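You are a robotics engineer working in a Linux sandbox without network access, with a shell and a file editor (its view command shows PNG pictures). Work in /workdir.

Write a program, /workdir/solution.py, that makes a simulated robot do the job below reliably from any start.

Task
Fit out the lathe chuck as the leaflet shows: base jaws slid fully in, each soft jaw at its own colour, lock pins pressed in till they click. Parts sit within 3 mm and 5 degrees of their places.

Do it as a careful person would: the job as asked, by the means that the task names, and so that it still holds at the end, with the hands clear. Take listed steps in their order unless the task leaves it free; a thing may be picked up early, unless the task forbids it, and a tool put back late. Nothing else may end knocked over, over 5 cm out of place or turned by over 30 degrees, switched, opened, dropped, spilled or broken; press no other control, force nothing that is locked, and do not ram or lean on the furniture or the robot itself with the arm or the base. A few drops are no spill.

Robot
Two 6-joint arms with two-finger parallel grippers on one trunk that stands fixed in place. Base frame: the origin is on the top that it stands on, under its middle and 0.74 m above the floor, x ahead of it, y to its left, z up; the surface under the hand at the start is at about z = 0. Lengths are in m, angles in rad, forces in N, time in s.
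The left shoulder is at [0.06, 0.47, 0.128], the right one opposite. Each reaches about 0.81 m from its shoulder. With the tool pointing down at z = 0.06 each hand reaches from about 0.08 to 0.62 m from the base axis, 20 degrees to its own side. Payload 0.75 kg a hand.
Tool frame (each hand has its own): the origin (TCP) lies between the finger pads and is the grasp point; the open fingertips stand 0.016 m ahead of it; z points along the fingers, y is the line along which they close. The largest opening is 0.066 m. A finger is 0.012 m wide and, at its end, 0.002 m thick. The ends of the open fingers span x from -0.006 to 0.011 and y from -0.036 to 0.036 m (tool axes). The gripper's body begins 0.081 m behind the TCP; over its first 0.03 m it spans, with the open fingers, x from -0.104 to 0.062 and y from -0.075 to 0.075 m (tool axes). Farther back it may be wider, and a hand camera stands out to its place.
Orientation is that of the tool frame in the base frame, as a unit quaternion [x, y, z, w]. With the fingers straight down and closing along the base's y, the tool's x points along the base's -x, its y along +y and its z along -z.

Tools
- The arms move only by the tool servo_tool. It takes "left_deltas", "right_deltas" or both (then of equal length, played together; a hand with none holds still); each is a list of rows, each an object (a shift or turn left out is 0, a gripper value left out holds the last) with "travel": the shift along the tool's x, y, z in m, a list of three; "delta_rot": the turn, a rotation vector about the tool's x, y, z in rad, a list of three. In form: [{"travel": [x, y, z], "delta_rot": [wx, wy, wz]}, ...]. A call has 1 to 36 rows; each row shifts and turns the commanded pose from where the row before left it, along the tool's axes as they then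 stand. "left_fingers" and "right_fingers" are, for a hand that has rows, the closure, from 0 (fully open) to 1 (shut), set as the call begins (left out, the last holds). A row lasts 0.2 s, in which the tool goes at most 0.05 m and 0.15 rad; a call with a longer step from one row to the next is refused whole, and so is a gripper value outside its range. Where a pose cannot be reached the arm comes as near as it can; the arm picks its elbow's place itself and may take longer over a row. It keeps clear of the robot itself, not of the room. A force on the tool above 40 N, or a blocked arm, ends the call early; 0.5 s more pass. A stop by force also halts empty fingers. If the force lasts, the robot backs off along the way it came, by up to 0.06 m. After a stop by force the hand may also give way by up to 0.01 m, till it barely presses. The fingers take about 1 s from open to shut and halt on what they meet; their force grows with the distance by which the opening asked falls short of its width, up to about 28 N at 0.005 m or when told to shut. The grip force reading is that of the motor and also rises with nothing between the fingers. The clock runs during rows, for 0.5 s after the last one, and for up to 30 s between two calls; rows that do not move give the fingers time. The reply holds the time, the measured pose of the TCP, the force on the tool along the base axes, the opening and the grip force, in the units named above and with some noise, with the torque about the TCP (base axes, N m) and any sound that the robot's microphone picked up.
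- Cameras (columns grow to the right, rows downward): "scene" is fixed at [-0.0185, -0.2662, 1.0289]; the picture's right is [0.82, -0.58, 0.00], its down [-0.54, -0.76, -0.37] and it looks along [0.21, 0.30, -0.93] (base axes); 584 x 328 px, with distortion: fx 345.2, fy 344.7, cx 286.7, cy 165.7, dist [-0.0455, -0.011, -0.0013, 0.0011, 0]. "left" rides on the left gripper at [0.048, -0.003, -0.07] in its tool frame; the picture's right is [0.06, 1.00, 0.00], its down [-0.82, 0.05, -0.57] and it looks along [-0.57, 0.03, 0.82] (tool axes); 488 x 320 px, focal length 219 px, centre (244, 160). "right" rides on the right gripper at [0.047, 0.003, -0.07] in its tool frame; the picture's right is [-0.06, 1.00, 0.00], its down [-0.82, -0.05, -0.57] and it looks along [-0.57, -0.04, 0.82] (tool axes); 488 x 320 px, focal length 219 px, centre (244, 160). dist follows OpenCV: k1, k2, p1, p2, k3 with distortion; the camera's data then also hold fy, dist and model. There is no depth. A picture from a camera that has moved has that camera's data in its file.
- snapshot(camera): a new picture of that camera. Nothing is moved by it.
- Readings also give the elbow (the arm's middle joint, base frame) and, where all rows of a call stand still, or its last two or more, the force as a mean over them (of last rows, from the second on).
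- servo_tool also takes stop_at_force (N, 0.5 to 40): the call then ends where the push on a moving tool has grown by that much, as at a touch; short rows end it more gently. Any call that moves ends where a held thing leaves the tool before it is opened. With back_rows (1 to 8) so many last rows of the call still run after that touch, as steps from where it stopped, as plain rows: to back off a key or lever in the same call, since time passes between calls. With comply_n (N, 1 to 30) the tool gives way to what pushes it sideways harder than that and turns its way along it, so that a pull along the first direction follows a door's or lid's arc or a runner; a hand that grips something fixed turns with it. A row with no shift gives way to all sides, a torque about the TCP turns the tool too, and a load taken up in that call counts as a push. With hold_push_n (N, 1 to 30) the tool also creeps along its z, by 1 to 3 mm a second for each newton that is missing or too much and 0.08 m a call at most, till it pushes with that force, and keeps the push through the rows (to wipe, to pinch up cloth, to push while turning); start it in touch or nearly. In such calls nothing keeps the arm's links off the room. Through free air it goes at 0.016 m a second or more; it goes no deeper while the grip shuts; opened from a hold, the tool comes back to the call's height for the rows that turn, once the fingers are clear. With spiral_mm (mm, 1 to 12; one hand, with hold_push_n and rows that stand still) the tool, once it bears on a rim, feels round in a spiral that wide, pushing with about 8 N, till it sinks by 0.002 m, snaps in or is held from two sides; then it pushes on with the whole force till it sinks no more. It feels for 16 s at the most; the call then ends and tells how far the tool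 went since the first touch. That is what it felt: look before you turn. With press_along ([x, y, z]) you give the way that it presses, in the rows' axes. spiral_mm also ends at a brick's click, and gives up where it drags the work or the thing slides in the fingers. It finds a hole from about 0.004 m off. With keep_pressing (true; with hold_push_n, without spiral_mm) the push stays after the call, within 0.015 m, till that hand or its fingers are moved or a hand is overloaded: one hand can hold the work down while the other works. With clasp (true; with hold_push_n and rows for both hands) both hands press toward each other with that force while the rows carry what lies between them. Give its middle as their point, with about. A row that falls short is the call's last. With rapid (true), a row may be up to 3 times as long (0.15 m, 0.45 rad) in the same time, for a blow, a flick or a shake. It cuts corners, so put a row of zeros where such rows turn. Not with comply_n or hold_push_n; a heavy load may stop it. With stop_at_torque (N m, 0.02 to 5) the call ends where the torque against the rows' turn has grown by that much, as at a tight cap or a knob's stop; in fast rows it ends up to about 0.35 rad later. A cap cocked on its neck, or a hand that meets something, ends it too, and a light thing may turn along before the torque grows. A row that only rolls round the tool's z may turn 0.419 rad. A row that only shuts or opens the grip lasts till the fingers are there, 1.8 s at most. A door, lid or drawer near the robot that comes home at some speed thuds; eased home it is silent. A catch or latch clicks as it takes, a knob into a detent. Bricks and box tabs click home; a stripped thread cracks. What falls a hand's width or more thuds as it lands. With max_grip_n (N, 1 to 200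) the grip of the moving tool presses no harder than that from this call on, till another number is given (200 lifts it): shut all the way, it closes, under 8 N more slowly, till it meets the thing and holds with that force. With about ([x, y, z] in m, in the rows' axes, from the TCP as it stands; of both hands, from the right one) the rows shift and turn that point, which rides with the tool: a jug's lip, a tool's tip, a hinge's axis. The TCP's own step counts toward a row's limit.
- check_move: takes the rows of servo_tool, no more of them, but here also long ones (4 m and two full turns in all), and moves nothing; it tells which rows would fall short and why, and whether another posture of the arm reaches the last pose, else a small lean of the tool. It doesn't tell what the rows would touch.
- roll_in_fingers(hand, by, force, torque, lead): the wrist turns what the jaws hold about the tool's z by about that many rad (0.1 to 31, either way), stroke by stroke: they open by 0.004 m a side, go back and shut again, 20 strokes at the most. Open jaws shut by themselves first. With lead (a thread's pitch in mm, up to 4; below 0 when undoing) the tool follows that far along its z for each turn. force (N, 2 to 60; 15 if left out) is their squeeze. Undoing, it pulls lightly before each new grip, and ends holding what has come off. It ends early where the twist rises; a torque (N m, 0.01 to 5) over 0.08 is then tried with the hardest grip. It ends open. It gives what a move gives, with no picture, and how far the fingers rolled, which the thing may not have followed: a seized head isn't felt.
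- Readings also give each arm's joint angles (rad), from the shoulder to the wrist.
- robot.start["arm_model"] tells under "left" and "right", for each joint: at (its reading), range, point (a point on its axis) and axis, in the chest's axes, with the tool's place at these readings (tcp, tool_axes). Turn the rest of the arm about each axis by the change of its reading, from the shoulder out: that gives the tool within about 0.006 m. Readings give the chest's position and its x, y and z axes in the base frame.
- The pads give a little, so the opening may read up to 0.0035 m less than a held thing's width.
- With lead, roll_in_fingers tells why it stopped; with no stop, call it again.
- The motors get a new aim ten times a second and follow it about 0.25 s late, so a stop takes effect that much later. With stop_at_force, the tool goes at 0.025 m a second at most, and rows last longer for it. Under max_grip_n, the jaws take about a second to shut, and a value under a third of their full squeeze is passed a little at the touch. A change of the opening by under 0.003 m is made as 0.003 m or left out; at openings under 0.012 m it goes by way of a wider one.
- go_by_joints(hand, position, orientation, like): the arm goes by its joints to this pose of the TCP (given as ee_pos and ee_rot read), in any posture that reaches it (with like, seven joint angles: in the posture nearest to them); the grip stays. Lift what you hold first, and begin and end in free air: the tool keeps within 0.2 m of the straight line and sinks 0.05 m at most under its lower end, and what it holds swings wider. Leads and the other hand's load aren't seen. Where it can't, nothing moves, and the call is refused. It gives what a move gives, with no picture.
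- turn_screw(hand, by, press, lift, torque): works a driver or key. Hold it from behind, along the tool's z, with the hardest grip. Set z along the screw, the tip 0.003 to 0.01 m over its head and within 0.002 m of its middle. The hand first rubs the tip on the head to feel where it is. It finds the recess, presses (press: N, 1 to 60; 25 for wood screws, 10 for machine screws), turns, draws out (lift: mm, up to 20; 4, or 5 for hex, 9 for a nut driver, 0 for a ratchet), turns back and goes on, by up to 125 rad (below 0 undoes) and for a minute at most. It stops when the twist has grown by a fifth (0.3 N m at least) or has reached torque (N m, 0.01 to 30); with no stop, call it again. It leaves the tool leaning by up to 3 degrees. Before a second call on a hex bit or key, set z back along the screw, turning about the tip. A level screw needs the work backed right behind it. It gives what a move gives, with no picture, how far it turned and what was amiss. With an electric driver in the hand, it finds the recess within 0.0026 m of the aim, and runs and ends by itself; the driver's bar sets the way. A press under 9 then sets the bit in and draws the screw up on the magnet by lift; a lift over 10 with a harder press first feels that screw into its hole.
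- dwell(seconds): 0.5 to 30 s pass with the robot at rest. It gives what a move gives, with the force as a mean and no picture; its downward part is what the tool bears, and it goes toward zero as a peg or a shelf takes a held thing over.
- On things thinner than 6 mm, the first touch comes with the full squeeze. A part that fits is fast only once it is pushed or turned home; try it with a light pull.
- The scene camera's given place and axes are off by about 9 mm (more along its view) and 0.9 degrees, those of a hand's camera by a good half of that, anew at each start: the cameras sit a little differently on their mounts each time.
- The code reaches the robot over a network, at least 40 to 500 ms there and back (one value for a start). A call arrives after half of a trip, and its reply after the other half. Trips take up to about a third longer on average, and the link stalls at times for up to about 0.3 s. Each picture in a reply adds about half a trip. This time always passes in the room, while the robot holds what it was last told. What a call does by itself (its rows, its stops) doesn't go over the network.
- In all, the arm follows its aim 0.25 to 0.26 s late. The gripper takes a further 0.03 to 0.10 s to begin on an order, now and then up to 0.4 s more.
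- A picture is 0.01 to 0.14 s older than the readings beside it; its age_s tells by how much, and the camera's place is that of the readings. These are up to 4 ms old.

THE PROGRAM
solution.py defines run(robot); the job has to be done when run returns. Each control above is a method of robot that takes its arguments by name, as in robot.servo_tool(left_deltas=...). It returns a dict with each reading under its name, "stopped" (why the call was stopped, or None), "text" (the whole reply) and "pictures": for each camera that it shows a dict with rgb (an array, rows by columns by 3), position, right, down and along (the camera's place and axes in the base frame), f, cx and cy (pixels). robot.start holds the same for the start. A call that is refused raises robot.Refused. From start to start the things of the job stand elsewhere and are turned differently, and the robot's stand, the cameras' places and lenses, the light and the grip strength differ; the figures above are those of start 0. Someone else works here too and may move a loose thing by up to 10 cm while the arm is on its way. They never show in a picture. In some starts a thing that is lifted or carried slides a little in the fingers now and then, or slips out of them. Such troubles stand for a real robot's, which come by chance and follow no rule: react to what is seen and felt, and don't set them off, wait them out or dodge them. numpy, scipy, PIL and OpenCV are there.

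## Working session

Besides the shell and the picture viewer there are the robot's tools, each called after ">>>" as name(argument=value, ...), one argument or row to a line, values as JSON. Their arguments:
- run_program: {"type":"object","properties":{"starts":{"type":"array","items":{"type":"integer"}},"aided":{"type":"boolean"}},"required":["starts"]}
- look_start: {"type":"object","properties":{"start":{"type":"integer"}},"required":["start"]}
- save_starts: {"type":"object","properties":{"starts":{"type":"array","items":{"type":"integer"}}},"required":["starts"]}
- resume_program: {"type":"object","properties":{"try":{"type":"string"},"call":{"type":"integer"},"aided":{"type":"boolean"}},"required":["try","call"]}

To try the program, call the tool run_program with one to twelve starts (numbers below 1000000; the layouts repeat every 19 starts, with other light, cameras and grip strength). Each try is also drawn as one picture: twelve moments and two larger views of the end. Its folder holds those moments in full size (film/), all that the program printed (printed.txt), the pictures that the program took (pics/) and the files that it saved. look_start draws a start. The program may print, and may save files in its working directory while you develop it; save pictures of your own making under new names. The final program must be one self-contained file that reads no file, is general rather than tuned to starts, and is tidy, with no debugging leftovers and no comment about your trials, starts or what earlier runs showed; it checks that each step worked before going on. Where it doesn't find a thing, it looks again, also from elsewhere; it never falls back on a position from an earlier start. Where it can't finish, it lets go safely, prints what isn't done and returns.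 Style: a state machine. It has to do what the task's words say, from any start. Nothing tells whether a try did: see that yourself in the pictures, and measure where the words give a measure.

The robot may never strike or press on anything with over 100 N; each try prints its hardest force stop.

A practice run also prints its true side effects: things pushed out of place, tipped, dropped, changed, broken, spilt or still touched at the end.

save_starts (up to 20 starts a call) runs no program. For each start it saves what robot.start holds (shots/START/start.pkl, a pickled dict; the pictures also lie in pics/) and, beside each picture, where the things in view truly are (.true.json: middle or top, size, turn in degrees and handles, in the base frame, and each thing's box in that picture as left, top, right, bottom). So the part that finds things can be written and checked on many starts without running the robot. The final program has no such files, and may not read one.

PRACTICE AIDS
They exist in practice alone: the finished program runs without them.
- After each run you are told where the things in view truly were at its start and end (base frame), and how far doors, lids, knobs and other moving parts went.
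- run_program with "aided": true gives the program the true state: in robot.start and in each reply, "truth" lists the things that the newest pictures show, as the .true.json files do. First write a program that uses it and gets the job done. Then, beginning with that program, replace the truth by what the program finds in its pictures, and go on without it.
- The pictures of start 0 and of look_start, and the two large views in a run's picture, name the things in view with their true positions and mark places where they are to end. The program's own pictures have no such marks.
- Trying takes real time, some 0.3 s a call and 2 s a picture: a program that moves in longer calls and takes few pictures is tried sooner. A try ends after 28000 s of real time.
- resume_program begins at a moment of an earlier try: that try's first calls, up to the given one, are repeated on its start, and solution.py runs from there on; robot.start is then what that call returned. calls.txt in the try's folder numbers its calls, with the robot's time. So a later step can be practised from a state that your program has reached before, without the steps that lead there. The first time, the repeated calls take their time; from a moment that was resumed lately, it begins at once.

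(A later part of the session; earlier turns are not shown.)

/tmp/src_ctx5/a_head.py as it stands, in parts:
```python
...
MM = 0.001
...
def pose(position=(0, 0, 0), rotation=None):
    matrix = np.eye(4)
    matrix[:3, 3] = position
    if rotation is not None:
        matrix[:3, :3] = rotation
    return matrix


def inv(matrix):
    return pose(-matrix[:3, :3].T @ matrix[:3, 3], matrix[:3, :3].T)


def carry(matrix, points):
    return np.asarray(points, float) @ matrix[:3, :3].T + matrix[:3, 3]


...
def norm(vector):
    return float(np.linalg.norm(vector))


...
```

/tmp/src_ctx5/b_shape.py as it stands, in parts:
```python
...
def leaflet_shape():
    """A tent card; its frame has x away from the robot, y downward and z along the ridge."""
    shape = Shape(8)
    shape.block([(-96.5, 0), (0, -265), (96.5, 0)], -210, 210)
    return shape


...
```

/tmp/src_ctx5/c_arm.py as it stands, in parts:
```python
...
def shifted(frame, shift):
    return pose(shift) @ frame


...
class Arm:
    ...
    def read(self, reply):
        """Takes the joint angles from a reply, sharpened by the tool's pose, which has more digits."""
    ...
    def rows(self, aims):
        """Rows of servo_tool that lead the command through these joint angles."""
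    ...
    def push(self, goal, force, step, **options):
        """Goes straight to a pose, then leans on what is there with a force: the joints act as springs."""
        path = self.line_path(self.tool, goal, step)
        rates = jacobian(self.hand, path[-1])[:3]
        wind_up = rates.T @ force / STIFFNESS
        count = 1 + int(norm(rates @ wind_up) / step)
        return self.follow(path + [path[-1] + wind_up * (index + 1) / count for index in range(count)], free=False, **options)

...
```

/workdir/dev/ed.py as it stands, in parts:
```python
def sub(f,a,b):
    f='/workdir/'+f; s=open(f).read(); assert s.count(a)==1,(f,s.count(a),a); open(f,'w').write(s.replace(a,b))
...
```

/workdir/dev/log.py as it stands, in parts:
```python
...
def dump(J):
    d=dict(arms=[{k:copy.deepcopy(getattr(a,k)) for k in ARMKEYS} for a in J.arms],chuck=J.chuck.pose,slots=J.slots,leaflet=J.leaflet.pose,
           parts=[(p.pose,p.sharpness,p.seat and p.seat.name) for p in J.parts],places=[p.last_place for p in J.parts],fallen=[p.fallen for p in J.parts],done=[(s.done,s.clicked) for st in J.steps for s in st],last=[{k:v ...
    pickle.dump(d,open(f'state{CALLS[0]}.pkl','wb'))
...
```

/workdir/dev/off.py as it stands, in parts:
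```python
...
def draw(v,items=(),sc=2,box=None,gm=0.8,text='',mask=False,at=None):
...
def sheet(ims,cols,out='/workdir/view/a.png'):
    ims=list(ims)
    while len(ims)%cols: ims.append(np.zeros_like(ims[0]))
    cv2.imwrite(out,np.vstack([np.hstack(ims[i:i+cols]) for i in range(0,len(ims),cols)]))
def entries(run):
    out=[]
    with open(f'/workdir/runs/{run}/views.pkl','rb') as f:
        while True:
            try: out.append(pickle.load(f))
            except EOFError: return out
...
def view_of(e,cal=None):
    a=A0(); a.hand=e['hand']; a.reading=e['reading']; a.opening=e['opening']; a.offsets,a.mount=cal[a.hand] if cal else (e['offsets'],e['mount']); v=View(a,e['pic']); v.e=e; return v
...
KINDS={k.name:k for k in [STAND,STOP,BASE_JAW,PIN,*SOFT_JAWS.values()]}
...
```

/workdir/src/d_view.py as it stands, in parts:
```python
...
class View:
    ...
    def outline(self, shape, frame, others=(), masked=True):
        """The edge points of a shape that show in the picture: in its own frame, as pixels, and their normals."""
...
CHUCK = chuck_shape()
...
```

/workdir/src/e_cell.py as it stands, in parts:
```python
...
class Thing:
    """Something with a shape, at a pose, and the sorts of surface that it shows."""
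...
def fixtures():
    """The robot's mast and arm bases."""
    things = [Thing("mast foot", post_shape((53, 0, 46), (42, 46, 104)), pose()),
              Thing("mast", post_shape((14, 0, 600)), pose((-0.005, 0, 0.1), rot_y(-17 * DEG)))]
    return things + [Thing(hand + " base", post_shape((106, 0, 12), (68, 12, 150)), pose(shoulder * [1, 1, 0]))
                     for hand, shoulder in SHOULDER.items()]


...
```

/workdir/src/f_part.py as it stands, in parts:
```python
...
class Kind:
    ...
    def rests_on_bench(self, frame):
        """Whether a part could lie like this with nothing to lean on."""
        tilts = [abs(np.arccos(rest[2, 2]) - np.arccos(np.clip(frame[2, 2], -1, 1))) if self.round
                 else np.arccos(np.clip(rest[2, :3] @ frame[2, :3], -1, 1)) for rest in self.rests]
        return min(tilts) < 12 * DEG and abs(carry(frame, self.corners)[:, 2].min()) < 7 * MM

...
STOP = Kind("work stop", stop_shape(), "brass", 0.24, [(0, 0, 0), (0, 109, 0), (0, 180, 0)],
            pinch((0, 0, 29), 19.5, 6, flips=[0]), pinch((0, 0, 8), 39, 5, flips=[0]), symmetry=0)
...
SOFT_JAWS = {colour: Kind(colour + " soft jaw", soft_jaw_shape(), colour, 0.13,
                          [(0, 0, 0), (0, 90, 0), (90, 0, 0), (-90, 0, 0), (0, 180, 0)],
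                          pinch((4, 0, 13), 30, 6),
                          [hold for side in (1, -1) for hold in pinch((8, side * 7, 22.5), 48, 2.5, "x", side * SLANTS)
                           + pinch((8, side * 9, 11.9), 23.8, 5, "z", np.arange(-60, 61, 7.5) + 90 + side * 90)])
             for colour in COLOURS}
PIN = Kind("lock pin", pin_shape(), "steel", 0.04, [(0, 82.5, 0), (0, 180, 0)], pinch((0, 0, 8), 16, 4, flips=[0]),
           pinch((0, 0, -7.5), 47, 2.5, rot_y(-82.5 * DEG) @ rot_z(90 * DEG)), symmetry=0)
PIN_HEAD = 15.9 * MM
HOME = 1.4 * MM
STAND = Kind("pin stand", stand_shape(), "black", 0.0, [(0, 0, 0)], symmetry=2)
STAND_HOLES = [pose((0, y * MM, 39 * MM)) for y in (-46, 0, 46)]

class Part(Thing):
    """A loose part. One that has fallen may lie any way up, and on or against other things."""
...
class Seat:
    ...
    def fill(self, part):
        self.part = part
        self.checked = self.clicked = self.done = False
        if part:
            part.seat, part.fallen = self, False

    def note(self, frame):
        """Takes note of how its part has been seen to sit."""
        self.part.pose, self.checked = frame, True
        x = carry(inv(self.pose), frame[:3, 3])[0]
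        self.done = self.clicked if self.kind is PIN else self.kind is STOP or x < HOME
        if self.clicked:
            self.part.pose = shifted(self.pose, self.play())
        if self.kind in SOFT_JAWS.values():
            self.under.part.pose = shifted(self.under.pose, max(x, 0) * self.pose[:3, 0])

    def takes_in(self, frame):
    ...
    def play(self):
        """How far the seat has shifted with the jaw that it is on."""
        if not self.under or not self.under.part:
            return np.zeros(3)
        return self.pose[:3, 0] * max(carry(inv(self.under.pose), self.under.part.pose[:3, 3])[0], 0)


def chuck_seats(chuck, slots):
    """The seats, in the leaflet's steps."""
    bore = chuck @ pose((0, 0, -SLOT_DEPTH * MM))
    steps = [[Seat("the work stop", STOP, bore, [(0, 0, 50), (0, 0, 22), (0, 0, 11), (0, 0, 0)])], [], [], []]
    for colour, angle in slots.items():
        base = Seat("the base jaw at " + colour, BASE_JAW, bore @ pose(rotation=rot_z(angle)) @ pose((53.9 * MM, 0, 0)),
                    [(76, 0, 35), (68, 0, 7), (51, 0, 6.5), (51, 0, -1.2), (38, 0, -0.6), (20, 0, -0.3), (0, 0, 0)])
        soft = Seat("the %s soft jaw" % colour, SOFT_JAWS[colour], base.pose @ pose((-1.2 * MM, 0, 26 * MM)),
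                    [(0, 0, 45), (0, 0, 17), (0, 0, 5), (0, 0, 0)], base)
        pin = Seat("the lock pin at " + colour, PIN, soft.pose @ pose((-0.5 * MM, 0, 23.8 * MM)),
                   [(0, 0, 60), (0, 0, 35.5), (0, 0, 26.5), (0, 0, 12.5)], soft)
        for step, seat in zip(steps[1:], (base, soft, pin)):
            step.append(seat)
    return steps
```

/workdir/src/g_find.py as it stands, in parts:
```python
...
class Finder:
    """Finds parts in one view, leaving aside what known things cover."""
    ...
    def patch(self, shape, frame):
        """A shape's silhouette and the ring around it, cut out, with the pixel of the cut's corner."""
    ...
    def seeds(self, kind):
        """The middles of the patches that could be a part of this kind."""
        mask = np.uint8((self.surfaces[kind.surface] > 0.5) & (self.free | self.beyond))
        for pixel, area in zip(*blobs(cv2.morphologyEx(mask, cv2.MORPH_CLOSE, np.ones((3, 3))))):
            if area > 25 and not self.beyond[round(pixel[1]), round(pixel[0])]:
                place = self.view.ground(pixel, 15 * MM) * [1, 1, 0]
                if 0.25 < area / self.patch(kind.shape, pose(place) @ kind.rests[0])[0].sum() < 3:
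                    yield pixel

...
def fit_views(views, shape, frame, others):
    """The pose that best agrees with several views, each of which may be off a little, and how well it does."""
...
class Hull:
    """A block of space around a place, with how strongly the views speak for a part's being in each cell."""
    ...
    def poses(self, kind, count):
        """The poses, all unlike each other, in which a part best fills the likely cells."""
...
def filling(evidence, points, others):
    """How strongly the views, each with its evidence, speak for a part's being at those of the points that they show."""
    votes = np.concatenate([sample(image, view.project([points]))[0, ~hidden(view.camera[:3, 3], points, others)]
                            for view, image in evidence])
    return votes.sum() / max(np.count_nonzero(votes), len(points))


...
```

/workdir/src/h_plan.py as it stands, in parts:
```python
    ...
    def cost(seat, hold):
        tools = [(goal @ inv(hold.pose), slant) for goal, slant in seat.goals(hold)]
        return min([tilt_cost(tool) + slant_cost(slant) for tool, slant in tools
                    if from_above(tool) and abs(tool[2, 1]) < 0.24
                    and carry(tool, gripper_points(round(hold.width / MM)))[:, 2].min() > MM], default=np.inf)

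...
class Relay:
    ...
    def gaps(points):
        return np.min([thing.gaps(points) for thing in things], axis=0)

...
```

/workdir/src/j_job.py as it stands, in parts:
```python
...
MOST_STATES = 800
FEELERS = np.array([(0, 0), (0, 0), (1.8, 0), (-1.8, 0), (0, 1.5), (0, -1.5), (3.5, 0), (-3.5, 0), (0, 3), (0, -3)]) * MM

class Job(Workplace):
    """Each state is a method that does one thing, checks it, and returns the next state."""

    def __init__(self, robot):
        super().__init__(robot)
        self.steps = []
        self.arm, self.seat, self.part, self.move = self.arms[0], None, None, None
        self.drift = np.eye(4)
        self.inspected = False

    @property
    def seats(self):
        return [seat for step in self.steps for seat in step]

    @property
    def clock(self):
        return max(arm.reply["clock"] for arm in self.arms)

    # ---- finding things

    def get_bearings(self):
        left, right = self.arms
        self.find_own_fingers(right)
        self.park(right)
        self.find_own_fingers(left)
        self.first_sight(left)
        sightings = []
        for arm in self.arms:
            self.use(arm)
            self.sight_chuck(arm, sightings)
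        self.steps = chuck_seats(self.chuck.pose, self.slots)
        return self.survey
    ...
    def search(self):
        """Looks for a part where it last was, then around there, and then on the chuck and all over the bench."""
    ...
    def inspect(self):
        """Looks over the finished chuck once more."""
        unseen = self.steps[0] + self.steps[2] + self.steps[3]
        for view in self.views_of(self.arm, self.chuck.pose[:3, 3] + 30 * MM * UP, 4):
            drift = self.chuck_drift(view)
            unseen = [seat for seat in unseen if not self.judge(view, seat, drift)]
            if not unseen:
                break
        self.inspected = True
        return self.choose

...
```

View /workdir/view/a.png

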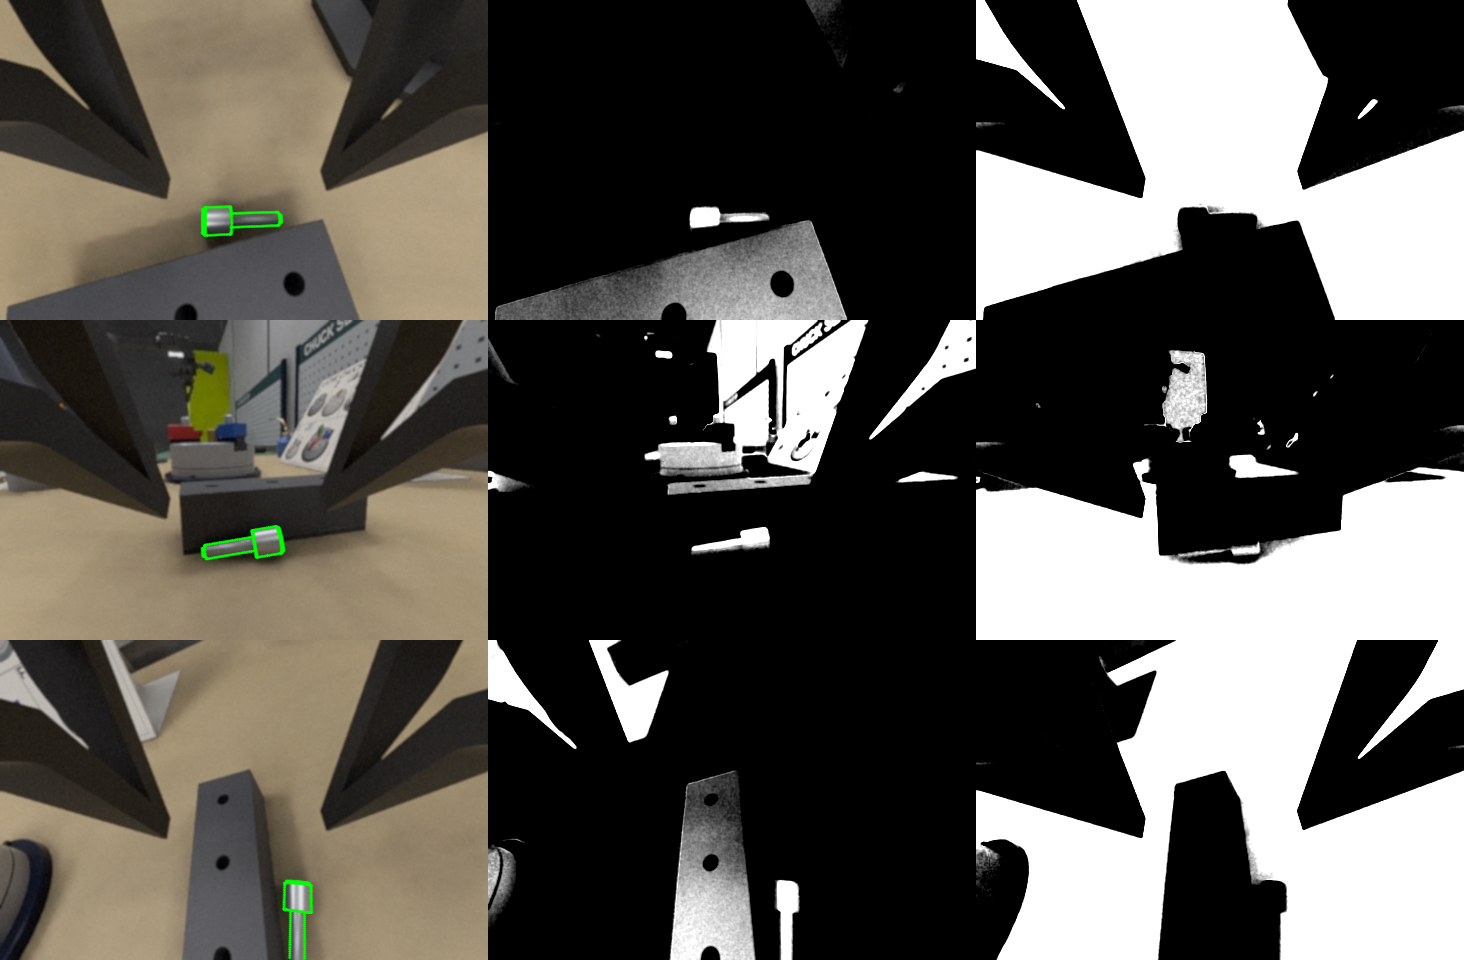

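```bash
cd /workdir; cat > dev/lc.py <<'E'
# replays locate calls: lc.py RUN [indices]
exec(open('/workdir/dev/off.py').read())
def locates(run):
    out=[]
    try: f=open(f'/workdir/runs/{run}/locates.pkl','rb')
    except FileNotFoundError: return out
    while True:
        try: out.append(pickle.load(f))
        except EOFError: return out
def things_of(L):
    J=Job.__new__(Job); fx={t.name:t for t in fixtures()}; out=[]
    for n,T in L:
        if n in KINDS: t=Part(KINDS[n]); t.pose=T
        elif n in fx: t=fx[n]
        elif n=='chuck': t=Thing(n,CHUCK,T,['steel'])
        elif n=='leaflet': t=Thing(n,leaflet_shape(),T)
        out.append(t)
    return out
if __name__=='__main__':
    run=sys.argv[1]; E=entries(run); LL=locates(run)
    for k in ([int(x) for x in sys.argv[2].split(',')] if len(sys.argv)>2 else range(len(LL))):
        L=LL[k]; views=[view_of(E[i]) for i in L['views']]; others=things_of(L['others']); kind=KINDS[L['kind']]
        evidence=[(v,Finder(v,others).evidence(kind)) for v in views]; rows=[]
        for start in Hull(evidence,L['place'],L['reach'],others).poses(kind,16)+L['expected']:
            fr,sup=fit_views(views,kind.shape,start,others); gap=min(t.gaps(carry(fr,kind.shape.points)).min() for t in others); fl=filling(evidence,carry(fr,kind.probes),others)
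            rows.append((0.7*sup+0.4*fl,sup,fl,gap/MM,fr))
        print(k,L['kind'],L['views'],L['result'] is not None)
        for r in sorted(rows,key=lambda r:-r[0])[:3]: print('   %.2f sup %.2f fill %.2f gap %.1f'%r[:4],r[4][:3,3]/MM,r[4][:3,2])
E
python3 dev/lc.py 022_start46
```

```text
0 lock pin [88, 89, 90] False
   0.58 sup 0.41 fill 0.72 gap 4.5 [ 283.21 -340.66    9.81] [ 0.95 -0.22  0.2 ]
   0.56 sup 0.46 fill 0.59 gap 7.6 [ 283.71 -341.41   10.28] [ 0.99 -0.08 -0.12]
   0.52 sup 0.36 fill 0.67 gap 5.9 [ 285.11 -340.7     8.21] [ 0.7  -0.35  0.63]
1 lock pin [92, 93, 94] False
   0.57 sup 0.41 fill 0.70 gap 5.0 [ 283.53 -341.58    9.99] [ 0.95 -0.24  0.21]
   0.52 sup 0.42 fill 0.56 gap 6.7 [ 283.39 -340.4     9.11] [ 0.99 -0.13 -0.11]
   0.50 sup 0.35 fill 0.64 gap 8.5 [ 287.76 -342.11    6.13] [ 0.34 -0.24  0.91]
2 lock pin [96, 97, 98] False
   0.46 sup 0.12 fill 0.94 gap 142.2 [ 109.29 -726.09   14.31] [-0.03 -0.07 -1.  ]
   0.45 sup 0.13 fill 0.92 gap 142.2 [ 105.86 -726.88   12.41] [ 0.62 -0.16 -0.77]
   0.42 sup 0.09 fill 0.89 gap 142.8 [ 105.26 -726.69   11.79] [ 0.95 -0.05 -0.3 ]
3 lock pin [100, 101, 102] False
   0.54 sup 0.36 fill 0.73 gap 5.4 [ 284.23 -341.49    9.91] [ 0.94 -0.22  0.27]
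   0.47 sup 0.37 fill 0.53 gap -0.1 [ 283.41 -341.97    9.99] [ 0.76 -0.46  0.46]
   0.47 sup 0.40 fill 0.48 gap 2.2 [ 283.71 -339.45   10.12] [ 0.95 -0.26 -0.16]
4 lock pin [106, 107, 108] False
   0.60 sup 0.49 fill 0.64 gap 3.3 [ 284.25 -339.44    8.4 ] [ 0.97 -0.22 -0.11]
   0.60 sup 0.43 fill 0.73 gap 2.4 [ 284.42 -340.11    7.34] [ 0.92 -0.28  0.28]
   0.56 sup 0.38 fill 0.74 gap 8.5 [ 293.29 -342.27    4.53] [-0.24 -0.16  0.96]
5 lock pin [114, 115, 116] False
   0.25 sup 0.27 fill 0.15 gap -4.6 [53.83  8.9  55.33] [0.11 0.7  0.7 ]
   0.22 sup 0.25 fill 0.12 gap 0.7 [54.12 12.43 51.28] [-0.04 -0.11  0.99]
   0.16 sup 0.22 fill 0.01 gap 42.1 [ 39.64  88.59 142.83] [ 0.37 -0.74  0.56]
6 lock pin [122, 123, 124] False
   0.46 sup 0.14 fill 0.90 gap 142.3 [  -1.98 -726.18    6.95] [-0.98 -0.09 -0.18]
   0.45 sup 0.12 fill 0.93 gap 143.1 [  11.75 -726.98    8.34] [ 0.99 -0.11 -0.05]
   0.44 sup 0.10 fill 0.93 gap 143.1 [  18.01 -726.93    7.8 ] [ 0.99 -0.11 -0.09]
7 lock pin [128, 129, 130] True
   0.70 sup 0.60 fill 0.69 gap 1.1 [ 284.55 -339.07    8.02] [ 0.97 -0.24  0.11]
   0.51 sup 0.42 fill 0.54 gap 0.8 [ 283.35 -339.51   12.34] [ 0.94 -0.26 -0.21]
   0.49 sup 0.34 fill 0.63 gap 3.6 [ 294.2  -341.24   10.07] [-0.67 -0.44  0.6 ]
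8 lock pin [128, 129, 130, 131, 132, 133] True
   0.72 sup 0.62 fill 0.71 gap 1.3 [ 284.88 -339.5     8.08] [ 0.96 -0.24  0.16]
   0.71 sup 0.63 fill 0.68 gap 1.8 [ 284.82 -338.96    7.53] [ 0.97 -0.21  0.1 ]
   0.58 sup 0.44 fill 0.69 gap 1.9 [ 284.35 -339.74    8.97] [ 0.87 -0.23  0.43]
9 lock pin [138, 139, 140] True
   0.66 sup 0.50 fill 0.77 gap 4.4 [ 284.43 -340.73   10.91] [ 0.95 -0.22  0.22]
   0.61 sup 0.44 fill 0.76 gap 6.9 [ 285.54 -340.4     6.37] [ 0.52 -0.36  0.77]
   0.58 sup 0.45 fill 0.66 gap 4.9 [ 283.56 -339.97   10.52] [ 0.98 -0.17 -0.11]
10 lock pin [138, 139, 140, 141, 142, 143] True
   0.64 sup 0.51 fill 0.69 gap 3.9 [ 284.48 -340.3     8.74] [ 0.96 -0.22  0.17]
   0.63 sup 0.49 fill 0.73 gap 4.4 [ 284.08 -340.63    9.29] [ 0.96 -0.22  0.19]
   0.52 sup 0.36 fill 0.68 gap 7.5 [ 283.99 -341.27    8.38] [ 0.64 -0.35  0.69]
11 lock pin [148, 149, 150] True
   0.63 sup 0.46 fill 0.78 gap 3.2 [ 284.74 -341.11    9.53] [ 0.92 -0.26  0.29]
   0.62 sup 0.50 fill 0.68 gap 4.0 [ 283.86 -339.92    6.71] [ 0.98 -0.19  0.02]
   0.58 sup 0.42 fill 0.71 gap 5.8 [ 288.5  -342.65   14.95] [ 0.06  0.16 -0.98]
12 lock pin [148, 149, 150, 151, 152, 153] True
   0.62 sup 0.45 fill 0.77 gap 4.0 [ 284.01 -341.24    9.79] [ 0.94 -0.23  0.23]
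   0.62 sup 0.47 fill 0.72 gap 3.2 [ 284.72 -340.68    8.56] [ 0.94 -0.24  0.23]
   0.57 sup 0.45 fill 0.64 gap 5.3 [ 282.65 -339.8     6.77] [ 0.99 -0.13 -0.04]
13 lock pin [158, 159, 160] False
   0.59 sup 0.42 fill 0.74 gap 3.5 [ 284.4  -342.36   11.55] [ 0.92 -0.28  0.27]
   0.55 sup 0.38 fill 0.70 gap 2.3 [ 284.51 -341.65   10.98] [ 0.73 -0.34  0.59]
   0.54 sup 0.37 fill 0.71 gap 6.4 [ 286.12 -341.      6.64] [ 0.48 -0.26  0.84]
14 lock pin [162, 163, 164] True
   0.65 sup 0.51 fill 0.73 gap 2.8 [ 284.77 -340.99    8.83] [ 0.93 -0.26  0.25]
   0.54 sup 0.47 fill 0.53 gap 2.3 [ 284.31 -340.08    8.08] [ 0.97 -0.24 -0.01]
   0.53 sup 0.39 fill 0.64 gap 6.3 [ 290.51 -341.58    4.44] [0.12 0.03 0.99]
15 lock pin [162, 163, 164, 165, 166, 167] True
   0.67 sup 0.58 fill 0.65 gap 1.8 [ 284.87 -339.68    7.96] [ 0.95 -0.25  0.18]
   0.65 sup 0.57 fill 0.63 gap 1.7 [ 285.08 -339.74    7.57] [ 0.95 -0.25  0.2 ]
   0.55 sup 0.45 fill 0.58 gap 0.5 [ 283.68 -339.43   11.42] [ 0.95 -0.28 -0.11]
16 lock pin [172, 173, 174] True
   0.65 sup 0.52 fill 0.72 gap 1.3 [ 263.88 -344.87    7.43] [ 0.87 -0.49  0.05]
   0.62 sup 0.42 fill 0.80 gap 0.6 [ 263.5  -345.78   10.21] [ 0.81 -0.54  0.25]
   0.59 sup 0.40 fill 0.78 gap 12.6 [ 266.36 -346.19    5.59] [ 0.39 -0.31  0.87]
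17 lock pin [172, 173, 174, 175, 176, 177] True
   0.64 sup 0.54 fill 0.67 gap 0.8 [ 264.08 -344.91    7.17] [ 0.86 -0.5   0.07]
   0.62 sup 0.46 fill 0.75 gap 0.3 [ 263.62 -344.83    8.68] [ 0.83 -0.52  0.19]
   0.56 sup 0.37 fill 0.74 gap 12.9 [ 267.05 -346.18    6.73] [ 0.24 -0.41  0.88]
```

```bash
cd /workdir; nproc; cat > dev/lcall.py <<'E'
import os; os.environ['OMP_NUM_THREADS']=os.environ['OPENBLAS_NUM_THREADS']='1'
src=open('/workdir/dev/lc.py').read().split("if __name__")[0]; exec(src)
cv2.setNumThreads(1)
from multiprocessing import Pool
def one(run):
    E=entries(run); out=[]
    for k,L in enumerate(locates(run)):
        try:
            views=[view_of(E[i]) for i in L['views']]; others=things_of(L['others']); kind=KINDS[L['kind']]
        except Exception as e: continue
        evidence=[(v,Finder(v,others).evidence(kind)) for v in views]; rows=[(0,0,0,0,None)]
        for start in Hull(evidence,L['place'],L['reach'],others).poses(kind,16)+list(L['expected']):
            fr,sup=fit_views(views,kind.shape,start,others); gap=min(t.gaps(carry(fr,kind.shape.points)).min() for t in others); fl=filling(evidence,carry(fr,kind.probes),others)
            if gap>-5*MM and (gap<5*MM or kind.rests_on_bench(fr)): rows.append((0.7*sup+0.4*fl,sup,fl,gap/MM,fr))
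        out.append((run,k,L['kind'],L['views'],max(rows,key=lambda r:r[0])))
    return out
if __name__=='__main__':
    runs=[os.path.basename(os.path.dirname(f)) for f in sorted(glob.glob('/workdir/runs/0*/locates.pkl')) if f.split('runs/')[1][:3]>=sys.argv[1]]
    with Pool(int(sys.argv[2])) as p: R=[x for o in p.imap_unordered(one,runs) for x in o]
    pickle.dump(R,open('/tmp/lcall.pkl','wb')); print(len(R))
E
time timeout 560 python3 dev/lcall.py 018 $(nproc)
```

```text
2
real	9m20.015s
user	0m0.459s
sys	0m0.070s
```

```bash
cd /workdir; pkill -f lcall; python3 - <<'E'
import glob,pickle
n={}
for f in sorted(glob.glob('runs/0*/locates.pkl')):
    c=0; fh=open(f,'rb')
    try:
        while True: pickle.load(fh); c+=1
    except Exception: pass
    n[f.split('/')[1]]=c
print(n,sum(n.values()))
E
(nohup python3 dev/lcall.py 018 2 > /tmp/lcall.out 2>&1 &) ; grep -n -B3 -A3 -e 'blocked' runs/022_start44/log.txt | cut -c1-175
```

```text
{'018_start1': 2, '018_start15': 4, '018_start2': 19, '018_start5': 4, '018_start8': 6, '018_start9': 4, '019_start10': 37, '019_start15': 39, '019_start3': 40, '019_start4': 17, '019_start6': 44, '019_start7': 7, '021_start20': 2, '021_start21': 2, '021_start22': 2, '021_start24': 2, '021_start27': 2, '021_start29': 6, '021_start31': 6, '021_start32': 2, '022_start36': 2, '022_start37': 8, '022_start39': 2, '022_start43': 11, '022_start45': 10, '022_start46': 18} 298
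48-    push 180 from [ 0.6  0.2 17.1] at [ 0.7 -0.8  8.5] miss [0.  0.7 3.4] F [-1.  -2.2 -1.4] w 29.6
49-    push 181 from [ 0.7 -0.8  8.5] at [1.4 0.3 8.1] miss [1.2 0.3 7.9] F [-0.3 -0.6  2. ] w 29.6
50-    push 182 from [1.4 0.3 8.1] at [ 1.5 -0.4 19.2] miss [-0.   0.6 -0.8] F [1.7 3.9 0.6] w 29.6
51:182 v50 t=401 SETBACK in insert the red soft jaw is blocked
52-182 v50 t=401 recover the red soft jaw | red soft jaw
53-    judge 50 the base jaw at red False  True
54-    sight 50 True hold [ 0.  -0.  -0.4 -0.  -0.5 -0.1] drift [ 0.8  0.6 -0.6]
--
57-    push 189 from [ 1.2  0.3 16.7] at [ 0.4 -0.7  8.4] miss [0.3 0.6 3.4] F [2.  2.4 2. ] w 29.6
58-    push 190 from [ 0.4 -0.7  8.4] at [1.1 0.5 8. ] miss [1.6 0.1 7.9] F [-1.3 -2.6  1. ] w 29.6
59-    push 191 from [1.1 0.5 8. ] at [ 0.7  0.2 20.3] miss [0.3 0.3 0.3] F [ 0.4 -0.3 -0.3] w 29.6
60:191 v52 t=414 SETBACK in insert the red soft jaw is blocked
61-191 v52 t=414 recover the red soft jaw | red soft jaw
62-    judge 52 the base jaw at red False  True
63-    sight 52 True hold [ 0.1  0.  -0.3 -0.1 -0.5 -0. ] drift [ 0.9  0.6 -0.5]
--
66-    push 200 from [ 2.6 -0.9 16.1] at [ 2.8 -0.8  8.3] miss [-0.2  0.6  3.3] F [-0.9  0.2  0.4] w 29.6
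67-    push 201 from [ 2.8 -0.8  8.3] at [ 3.  -0.2  8.2] miss [1.6 0.6 8. ] F [-0.2 -2.3  1.8] w 29.6
68-    push 202 from [ 3.  -0.2  8.2] at [ 3.1  0.2 18.5] miss [-0.1 -0.3 -1.5] F [-0.5  0.9 -1.6] w 29.6
69:202 v54 t=430 SETBACK in insert the red soft jaw is blocked
70-202 v54 t=430 recover the red soft jaw | red soft jaw
71-    judge 54 the base jaw at red True [ 0.9 -0.4  0.1] True
72-    sight 54 True hold [-0.1  0.  -0.4 -0.  -0.3 -0.1] drift [ 0.7  0.4 -0.5]
--
117-    push 318 from [ 0.5 -0.8 35.2] at [ 0.4 -1.  30.4] miss [0.4 0.9 3.9] F [1.1 0.6 1.4] w 14.3
118-    push 319 from [ 0.4 -1.  30.4] at [ 0.7 -1.2 30.1] miss [-1.4  4.   9.5] F [0.5 3.3 7.2] w 14.3
119-    push 320 from [ 0.7 -1.2 30.1] at [ 0.5 -2.6 38.1] miss [ 0.2  1.3 -0.4] F [ 1.1  1.8 -1.7] w 14.3
120:320 v73 t=666 SETBACK in insert the lock pin at red is blocked
121-320 v73 t=666 recover the lock pin at red | lock pin
122-    judge 73 the red soft jaw True [ 0.1  0.3 -0.5] True
123-    sight 73 True hold [-0.4 -0.1  0.   0.   0.9  0. ] drift [ 0.6 -0.1  0.8]
```

```bash
cd /workdir; cat > dev/sj.py <<'E'
# first-contact statistics of soft jaws and pins: sj.py RUNPREFIX...
import glob,re,sys,numpy as np
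np.set_printoptions(precision=1,suppress=True)
rows={'soft':[],'pin':[]}
for pre in sys.argv[1:]:
  for f in sorted(glob.glob(f'/workdir/runs/{pre}_*/log.txt')):
    cur=None; L=open(f).read().split('\n'); hand=pitch=None; under=None
    for i,l in enumerate(L):
        m=re.search(r't=\d+ the (.*?)( RELAY)?: (\w+) cost.*pitch (\S+)>(\S+)',l)
        if m: cur=m[1]; hand=m[3]; pitch=m[5]; under=None
        m=re.search(r'judge \d+ the (.*) True \[(.*)\]',l)
        if m: under=np.array(m[2].split(),float)
        m=re.search(r'push (\d+) from \[(.*?)\] at \[(.*?)\]',l)
        if m and cur and 'sight' in L[i-1]:
            a,b=(np.array(m[k].split(),float) for k in (2,3))
            j=i
            while 'push' in L[j] or L[j].startswith('      #'): j+=1
            blocked='SETBACK' in L[j]
            nxt=re.search(r'True \[(.*)\]',L[j]); res=np.array(nxt[1].split(),float) if nxt else None
            k='soft' if 'soft' in cur else 'pin' if 'pin' in cur else None
            if k: rows[k].append((f.split('/')[-2],cur,hand,pitch,a,b,blocked,under,res))
for k,R in rows.items():
    print(k,len(R),'blocked',sum(r[6] for r in R))
    for r in R:
        if r[6] or r[5][2]>(7.5 if k=='soft' else 29.8): print('  ',r[0][4:],r[1],r[2],r[3],r[4],r[5],'BLOCK' if r[6] else 'ok',r[7])
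    ok=np.array([r[4][:2] for r in R if not r[6]]); print('  ok from mean',ok.mean(0),'sd',ok.std(0)); ok=np.array([r[5] for r in R if not r[6]]); print('  ok at mean',ok.mean(0),'sd',ok.std(0))
E
python3 dev/sj.py 021 022
```

```text
soft 78 blocked 6
   start24 green soft jaw right 8 [ 1.   0.5 17. ] [3.  0.3 9.4] BLOCK None
   start27 green soft jaw right 15 [ 1.6 -0.1 17.8] [ 0.7  0.4 10.5] ok None
   start28 blue soft jaw right -0 [-0.3  0.5 19.7] [-0.2 -0.7  7.6] ok None
   start31 blue soft jaw right -0 [ 0.6 -0.7 16.8] [0.7 0.1 8.7] ok None
   start35 green soft jaw right 15 [ 2.3 -0.2 18.9] [ 0.9 -0.1  7.9] ok None
   start38 red soft jaw right -0 [ 0.2 -1.  16.1] [ 0.3 -0.3  9.1] ok None
   start39 blue soft jaw right -0 [ 0.4  0.2 17.2] [0.9 0.4 9.5] BLOCK None
   start41 red soft jaw right -0 [ 1.2  0.1 16.7] [ 1.2 -0.9  9.2] BLOCK None
   start43 red soft jaw right -0 [ 0.9  0.1 17.4] [0.6 0.3 8.4] ok None
   start44 red soft jaw right 7 [ 0.6  0.2 17.1] [ 0.7 -0.8  8.5] BLOCK [ 0.8 -0.3  0.1]
   start44 red soft jaw right 7 [ 1.2  0.3 16.7] [ 0.4 -0.7  8.4] BLOCK [ 0.8 -0.3  0.1]
   start44 red soft jaw right 7 [ 2.6 -0.9 16.1] [ 2.8 -0.8  8.3] BLOCK [ 0.8 -0.3  0.1]
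  ok from mean [0.3 0. ] sd [0.7 0.5]
  ok at mean [-0.3  0.   5.5] sd [0.5 0.5 1.5]
pin 84 blocked 12
   start20 lock pin at green right 45 [-0.  -0.2 34.4] [ 1.2 -0.5 30.5] ok [-0.4 -0.   0.2]
   start26 lock pin at green right 45 [ 1.6 -1.9 34.2] [ 4.  -0.7 31.6] BLOCK [1.9 0.4 0. ]
   start30 lock pin at green right 45 [-0.7 -0.7 33. ] [ 1.  -1.  31.6] BLOCK [-0.2  0.5 -0.6]
   start31 lock pin at red right 53 [-0.5 -0.3 35.6] [-0.9 -0.2 30.7] BLOCK [ 0.3  0.3 -0.2]
   start32 lock pin at red right 53 [-0.8  0.8 35.8] [-1.6 -1.5 31.8] BLOCK [-1.  -0.8  0. ]
   start32 lock pin at blue right 53 [ 0.1  0.  35.3] [ 0.7  0.8 30.1] ok [-0.6  0.1  0. ]
   start35 lock pin at blue right 67 [ 0.5  0.1 34.8] [ 1.8 -1.  31.4] BLOCK [-1.4  0.3  0. ]
   start37 lock pin at blue right 53 [-0.8 -0.3 35.9] [-1.8  1.2 31.7] BLOCK [-0.   0.5 -0.1]
   start41 lock pin at blue right 45 [-0.2  0.1 35.1] [-0.8 -0.3 31. ] BLOCK [ 0.1 -0.5 -0.3]
   start42 lock pin at blue right 45 [ 1.6  1.8 35.1] [ 0.9  1.7 31. ] BLOCK [ 1.  -0.3 -0.3]
   start42 lock pin at blue right 45 [ 1.5  0.2 35.4] [-0.2  2.1 30.9] BLOCK [ 1.9 -0.1  0.3]
   start43 lock pin at green right -7 [ 1.  -1.6 34.6] [ 0.6 -1.6 33. ] BLOCK [-0.1 -0.1 -0.1]
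   start43 lock pin at blue right 67 [ 0.8  0.4 37. ] [ 0.5  1.3 30.4] BLOCK [ 1.7 -0.7  0.1]
   start44 lock pin at red right 45 [ 0.5 -0.8 35.2] [ 0.4 -1.  30.4] BLOCK [ 0.8 -0.3 -1. ]
  ok from mean [ 0.3 -0. ] sd [0.6 0.6]
  ok at mean [ 0.4  0.  27. ] sd [0.7 0.6 1.6]
```

```bash
cd /workdir; for n in 35 36 37 38 39 40 41 42 43 44 45 46; do echo "== $n"; python3 - <<E
import re
L=open('runs/022_start$n/log.txt').read().split('\n')
for c in ('red','green','blue'):
    out=[]
    for l in L:
        m=re.search(r'judge \d+ the (base jaw at %s|%s soft jaw) True \[\s*(\S+)'%(c,c),l)
        if m: out.append(('b' if 'base' in m[1] else 's')+m[2])
        if 'push_home' in l and c in l: out.append('PUSH')
        if re.search(r' press the lock pin at '+c,l): out.append('press')
        if ' inspect ' in l: out.append('|')
    print('  ',c,*out)
E
done; cat /tmp/lcall.out
```

```text
== 35
   red b-0.4 s0.1 s1.7 PUSH s-1.1 press | s-1.
   green b0.4 s-0.5 s-0.5 s-0.4 press | s0.8
   blue b-0.2 s0. s-1.4 s-1.8 press | s-0.5
== 36
   red b-0. s-0.4 s-1.1 press | s-0.9
   green b-0.2 s0.6 s0.7 s0.4 press | s0.2
   blue b-0.2 s2. PUSH s-0.8 s-0.1 press | s-0.8
== 37
   red b0.1 s0.2 s-1.1 press | s-0.6
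   green b0. s-0.1 s-0.1 s0. press | s-0.6
   blue b0.1 s-0.2 s-0. s0.2 press | s-1.3
== 38
   red b-0.1 s-0.1 s0.2 press | s-0.5
   green b0.7 s-0.5 s-0.9 s-0.8 press | s-0.8
   blue b-0.3 s0.7 s0.3 press | s0.2
== 39
   red b-0.1 s0. s0.8 press | s0.7
   green b0.1 s-0.4 s-0.5 s-0.3 press | s-0.7
   blue b-0.3 s0.7 s2. s1.5 PUSH s-1. press | s-0.8
== 40
   red b0.1 s-0.2 s-0.3 s-0.3 press | s-0.7
   green b0.1 s-0.3 s-0.4 s0.1 press | s0.7
   blue b-0.2 b-0.1 s-0.2 s0.4 s0.2 press | s-0.7
== 41
   red b0.5 s-0.1 s-0.3 s-0. press | s-0.3
   green b0.2 s-0.3 s-0.5 s-0.2 press | s1.4
   blue b-0.3 s0.3 s0.1 s0.4 press | s0.7
== 42
   red b0.3 s0.2 s0. s0.3 press | s-0.6
   green b0.1 s-0.5 s-1.2 s-0.6 press | s-0.2
   blue b-0.2 s0.9 s0.8 s1. s0.5 s1.9 s0.6 s1.5 PUSH s-0.8 press | s-0.7
== 43
   red b0.5 s0.2 press | s0.3
   green b1.4 s0.1 s0. s-0.1 s0.1 s-0.1 press | s-0.6
   blue b-0.2 s0.3 s1.7 s0.9 press | s-0.8
== 44
   red b0.1 b0.8 b0.9 s0.7 s0.4 s0.8 s0.1 s0.9 press | s1.3
   green b-0.2 s-0.2 s0.1 s0.7 press | s1.2
   blue b-0.1 s-0.2 s-0.8 s-0.6 press | s-0.8
== 45
   red b0.4 s-0.2 s0.3 s0.3 press | s-0.7
   green b0.3 b0. s0. s1.3 s0.9 press | s-0.5
   blue b-0.3 s-0.1 s-0. s-0.5 press | s-0.8
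== 46
   red b0.4 s-0.5 s-0.9 s-0.1 press | s-0.6
   green b0.3 s-0.3 s-0. press | s-0.3
   blue b-0.2 s-0.4 s0. press | s-0.1
```

```bash
cd /workdir; cat > /tmp/e.py <<'E'
exec(open('/workdir/dev/ed.py').read())
sub('src/f_part.py',"HOME = 1.4 * MM\n","HOME = 1.4 * MM\nSNUG = 0.3 * MM\n")
sub('src/f_part.py',"""        self.checked = self.clicked = self.done = False
""","""        self.checked = self.clicked = self.done = self.snugged = False
""")
sub('src/f_part.py',"[(0, 0, 45), (0, 0, 17), (0, 0, 5), (0, 0, 0)], base)","[(-0.7, 0, 45), (-0.7, 0, 17), (-0.7, 0, 5), (-0.7, 0, 0)], base)")
sub('src/j_job.py',"(0, 0), (0, 0), (1.8, 0), (-1.8, 0), (0, 1.5), (0, -1.5), (3.5, 0), (-3.5, 0), (0, 3), (0, -3)","(0, 0), (0, 0), (1.8, 0), (-1.8, 0), (0, 1.5), (0, -1.5), (3.5, 0), (-3.5, 0), (0, 3), (0, -3)")
sub('src/j_job.py','''        """Looks over the finished chuck once more."""''','''        """Looks over the finished chuck once more. A jaw that has crept outward under its pin gets one more push."""''')
sub('src/j_job.py',"""        self.inspected = True
""","""        for seat in self.steps[2]:
            if seat.stand_out > SNUG and not seat.snugged:
                seat.done, seat.snugged = False, True
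        self.inspected = True
""")
sub('src/f_part.py','''    def note(self, frame):
        """Takes note of how its part has been seen to sit."""
        self.part.pose, self.checked = frame, True
        x = carry(inv(self.pose), frame[:3, 3])[0]
        self.done = self.clicked if self.kind is PIN else self.kind is STOP or x < HOME
        if self.clicked:
            self.part.pose = shifted(self.pose, self.play())
        if self.kind in SOFT_JAWS.values():
            self.under.part.pose = shifted(self.under.pose, max(x, 0) * self.pose[:3, 0])
''','''    @property
    def stand_out(self):
        """How far its part lies outward of it."""
        return max(carry(inv(self.pose), self.part.pose[:3, 3])[0], 0)

    def note(self, frame):
        """Takes note of how its part has been seen to sit."""
        self.part.pose, self.checked = frame, True
        self.done = self.clicked if self.kind is PIN else self.kind is STOP or self.stand_out < HOME
        if self.clicked:
            self.part.pose = shifted(self.pose, self.play())
        if self.kind in SOFT_JAWS.values():
            self.under.part.pose = shifted(self.under.pose, self.stand_out * self.pose[:3, 0])
''')
sub('src/f_part.py','''        if not self.under or not self.under.part:
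            return np.zeros(3)
        return self.pose[:3, 0] * max(carry(inv(self.under.pose), self.under.part.pose[:3, 3])[0], 0)
''','''        return self.pose[:3, 0] * (self.under.stand_out if self.under and self.under.part else 0)
''')
sub('src/g_find.py',"""                if 0.25 < area / self.patch(kind.shape, pose(place) @ kind.rests[0])[0].sum() < 3:
""","""                if area / 3 < self.patch(kind.shape, pose(place) @ kind.rests[0])[0].sum() < 4 * area:
""")
E
python3 /tmp/e.py; sleep 420; cat /tmp/lcall.out
```

```text
(no output)
```

```bash
cd /workdir; sleep 200; cat /tmp/lcall.out; pgrep -f lcall | wc -l
```

```text
298
0
```

```bash
cd /workdir; cat > /tmp/n.py <<'E'
exec(open('/workdir/dev/off.py').read())
R=pickle.load(open('/tmp/lcall.pkl','rb'))
print(np.histogram([r[4][0] for r in R],np.arange(0,1.11,0.05)))
S=sorted([r for r in R if 0.45<r[4][0]<0.66 and not r[0].startswith('022_start46')],key=lambda r:r[4][0]); print(len(S))
EE={}; ims=[]
for run,k,kind,vs,(m,sup,fl,gap,fr) in S:
    E=EE.setdefault(run,None) or entries(run); EE[run]=E
    c=carry(fr,KINDS[kind].probes.mean(0))
    views=[view_of(E[i]) for i in vs]; v=max(views,key=lambda v:len(v.outline(KINDS[kind].shape,fr)[0])/norm(v.camera[:3,3]-c))
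    ims.append(draw(v,[(KINDS[kind].shape,fr)],1.3,box=180,at=c,text='%d %.2f s%.2f f%.1f'%(len(vs),m,sup,fl)))
sheet(ims[:48],8)
E
python3 /tmp/n.py
```

```text
(array([25, 11,  6,  1,  2,  3,  0,  1,  6, 17,  8,  4,  9, 18, 22, 34, 10, 15, 56, 50,  0,  0]), array([0.  , 0.05, 0.1 , 0.15, 0.2 , 0.25, 0.3 , 0.35, 0.4 , 0.45, 0.5 , 0.55, 0.6 , 0.65, 0.7 , 0.75, 0.8 , 0.85, 0.9 , 0.95, 1.  , 1.05, 1.1 ]))
28
```

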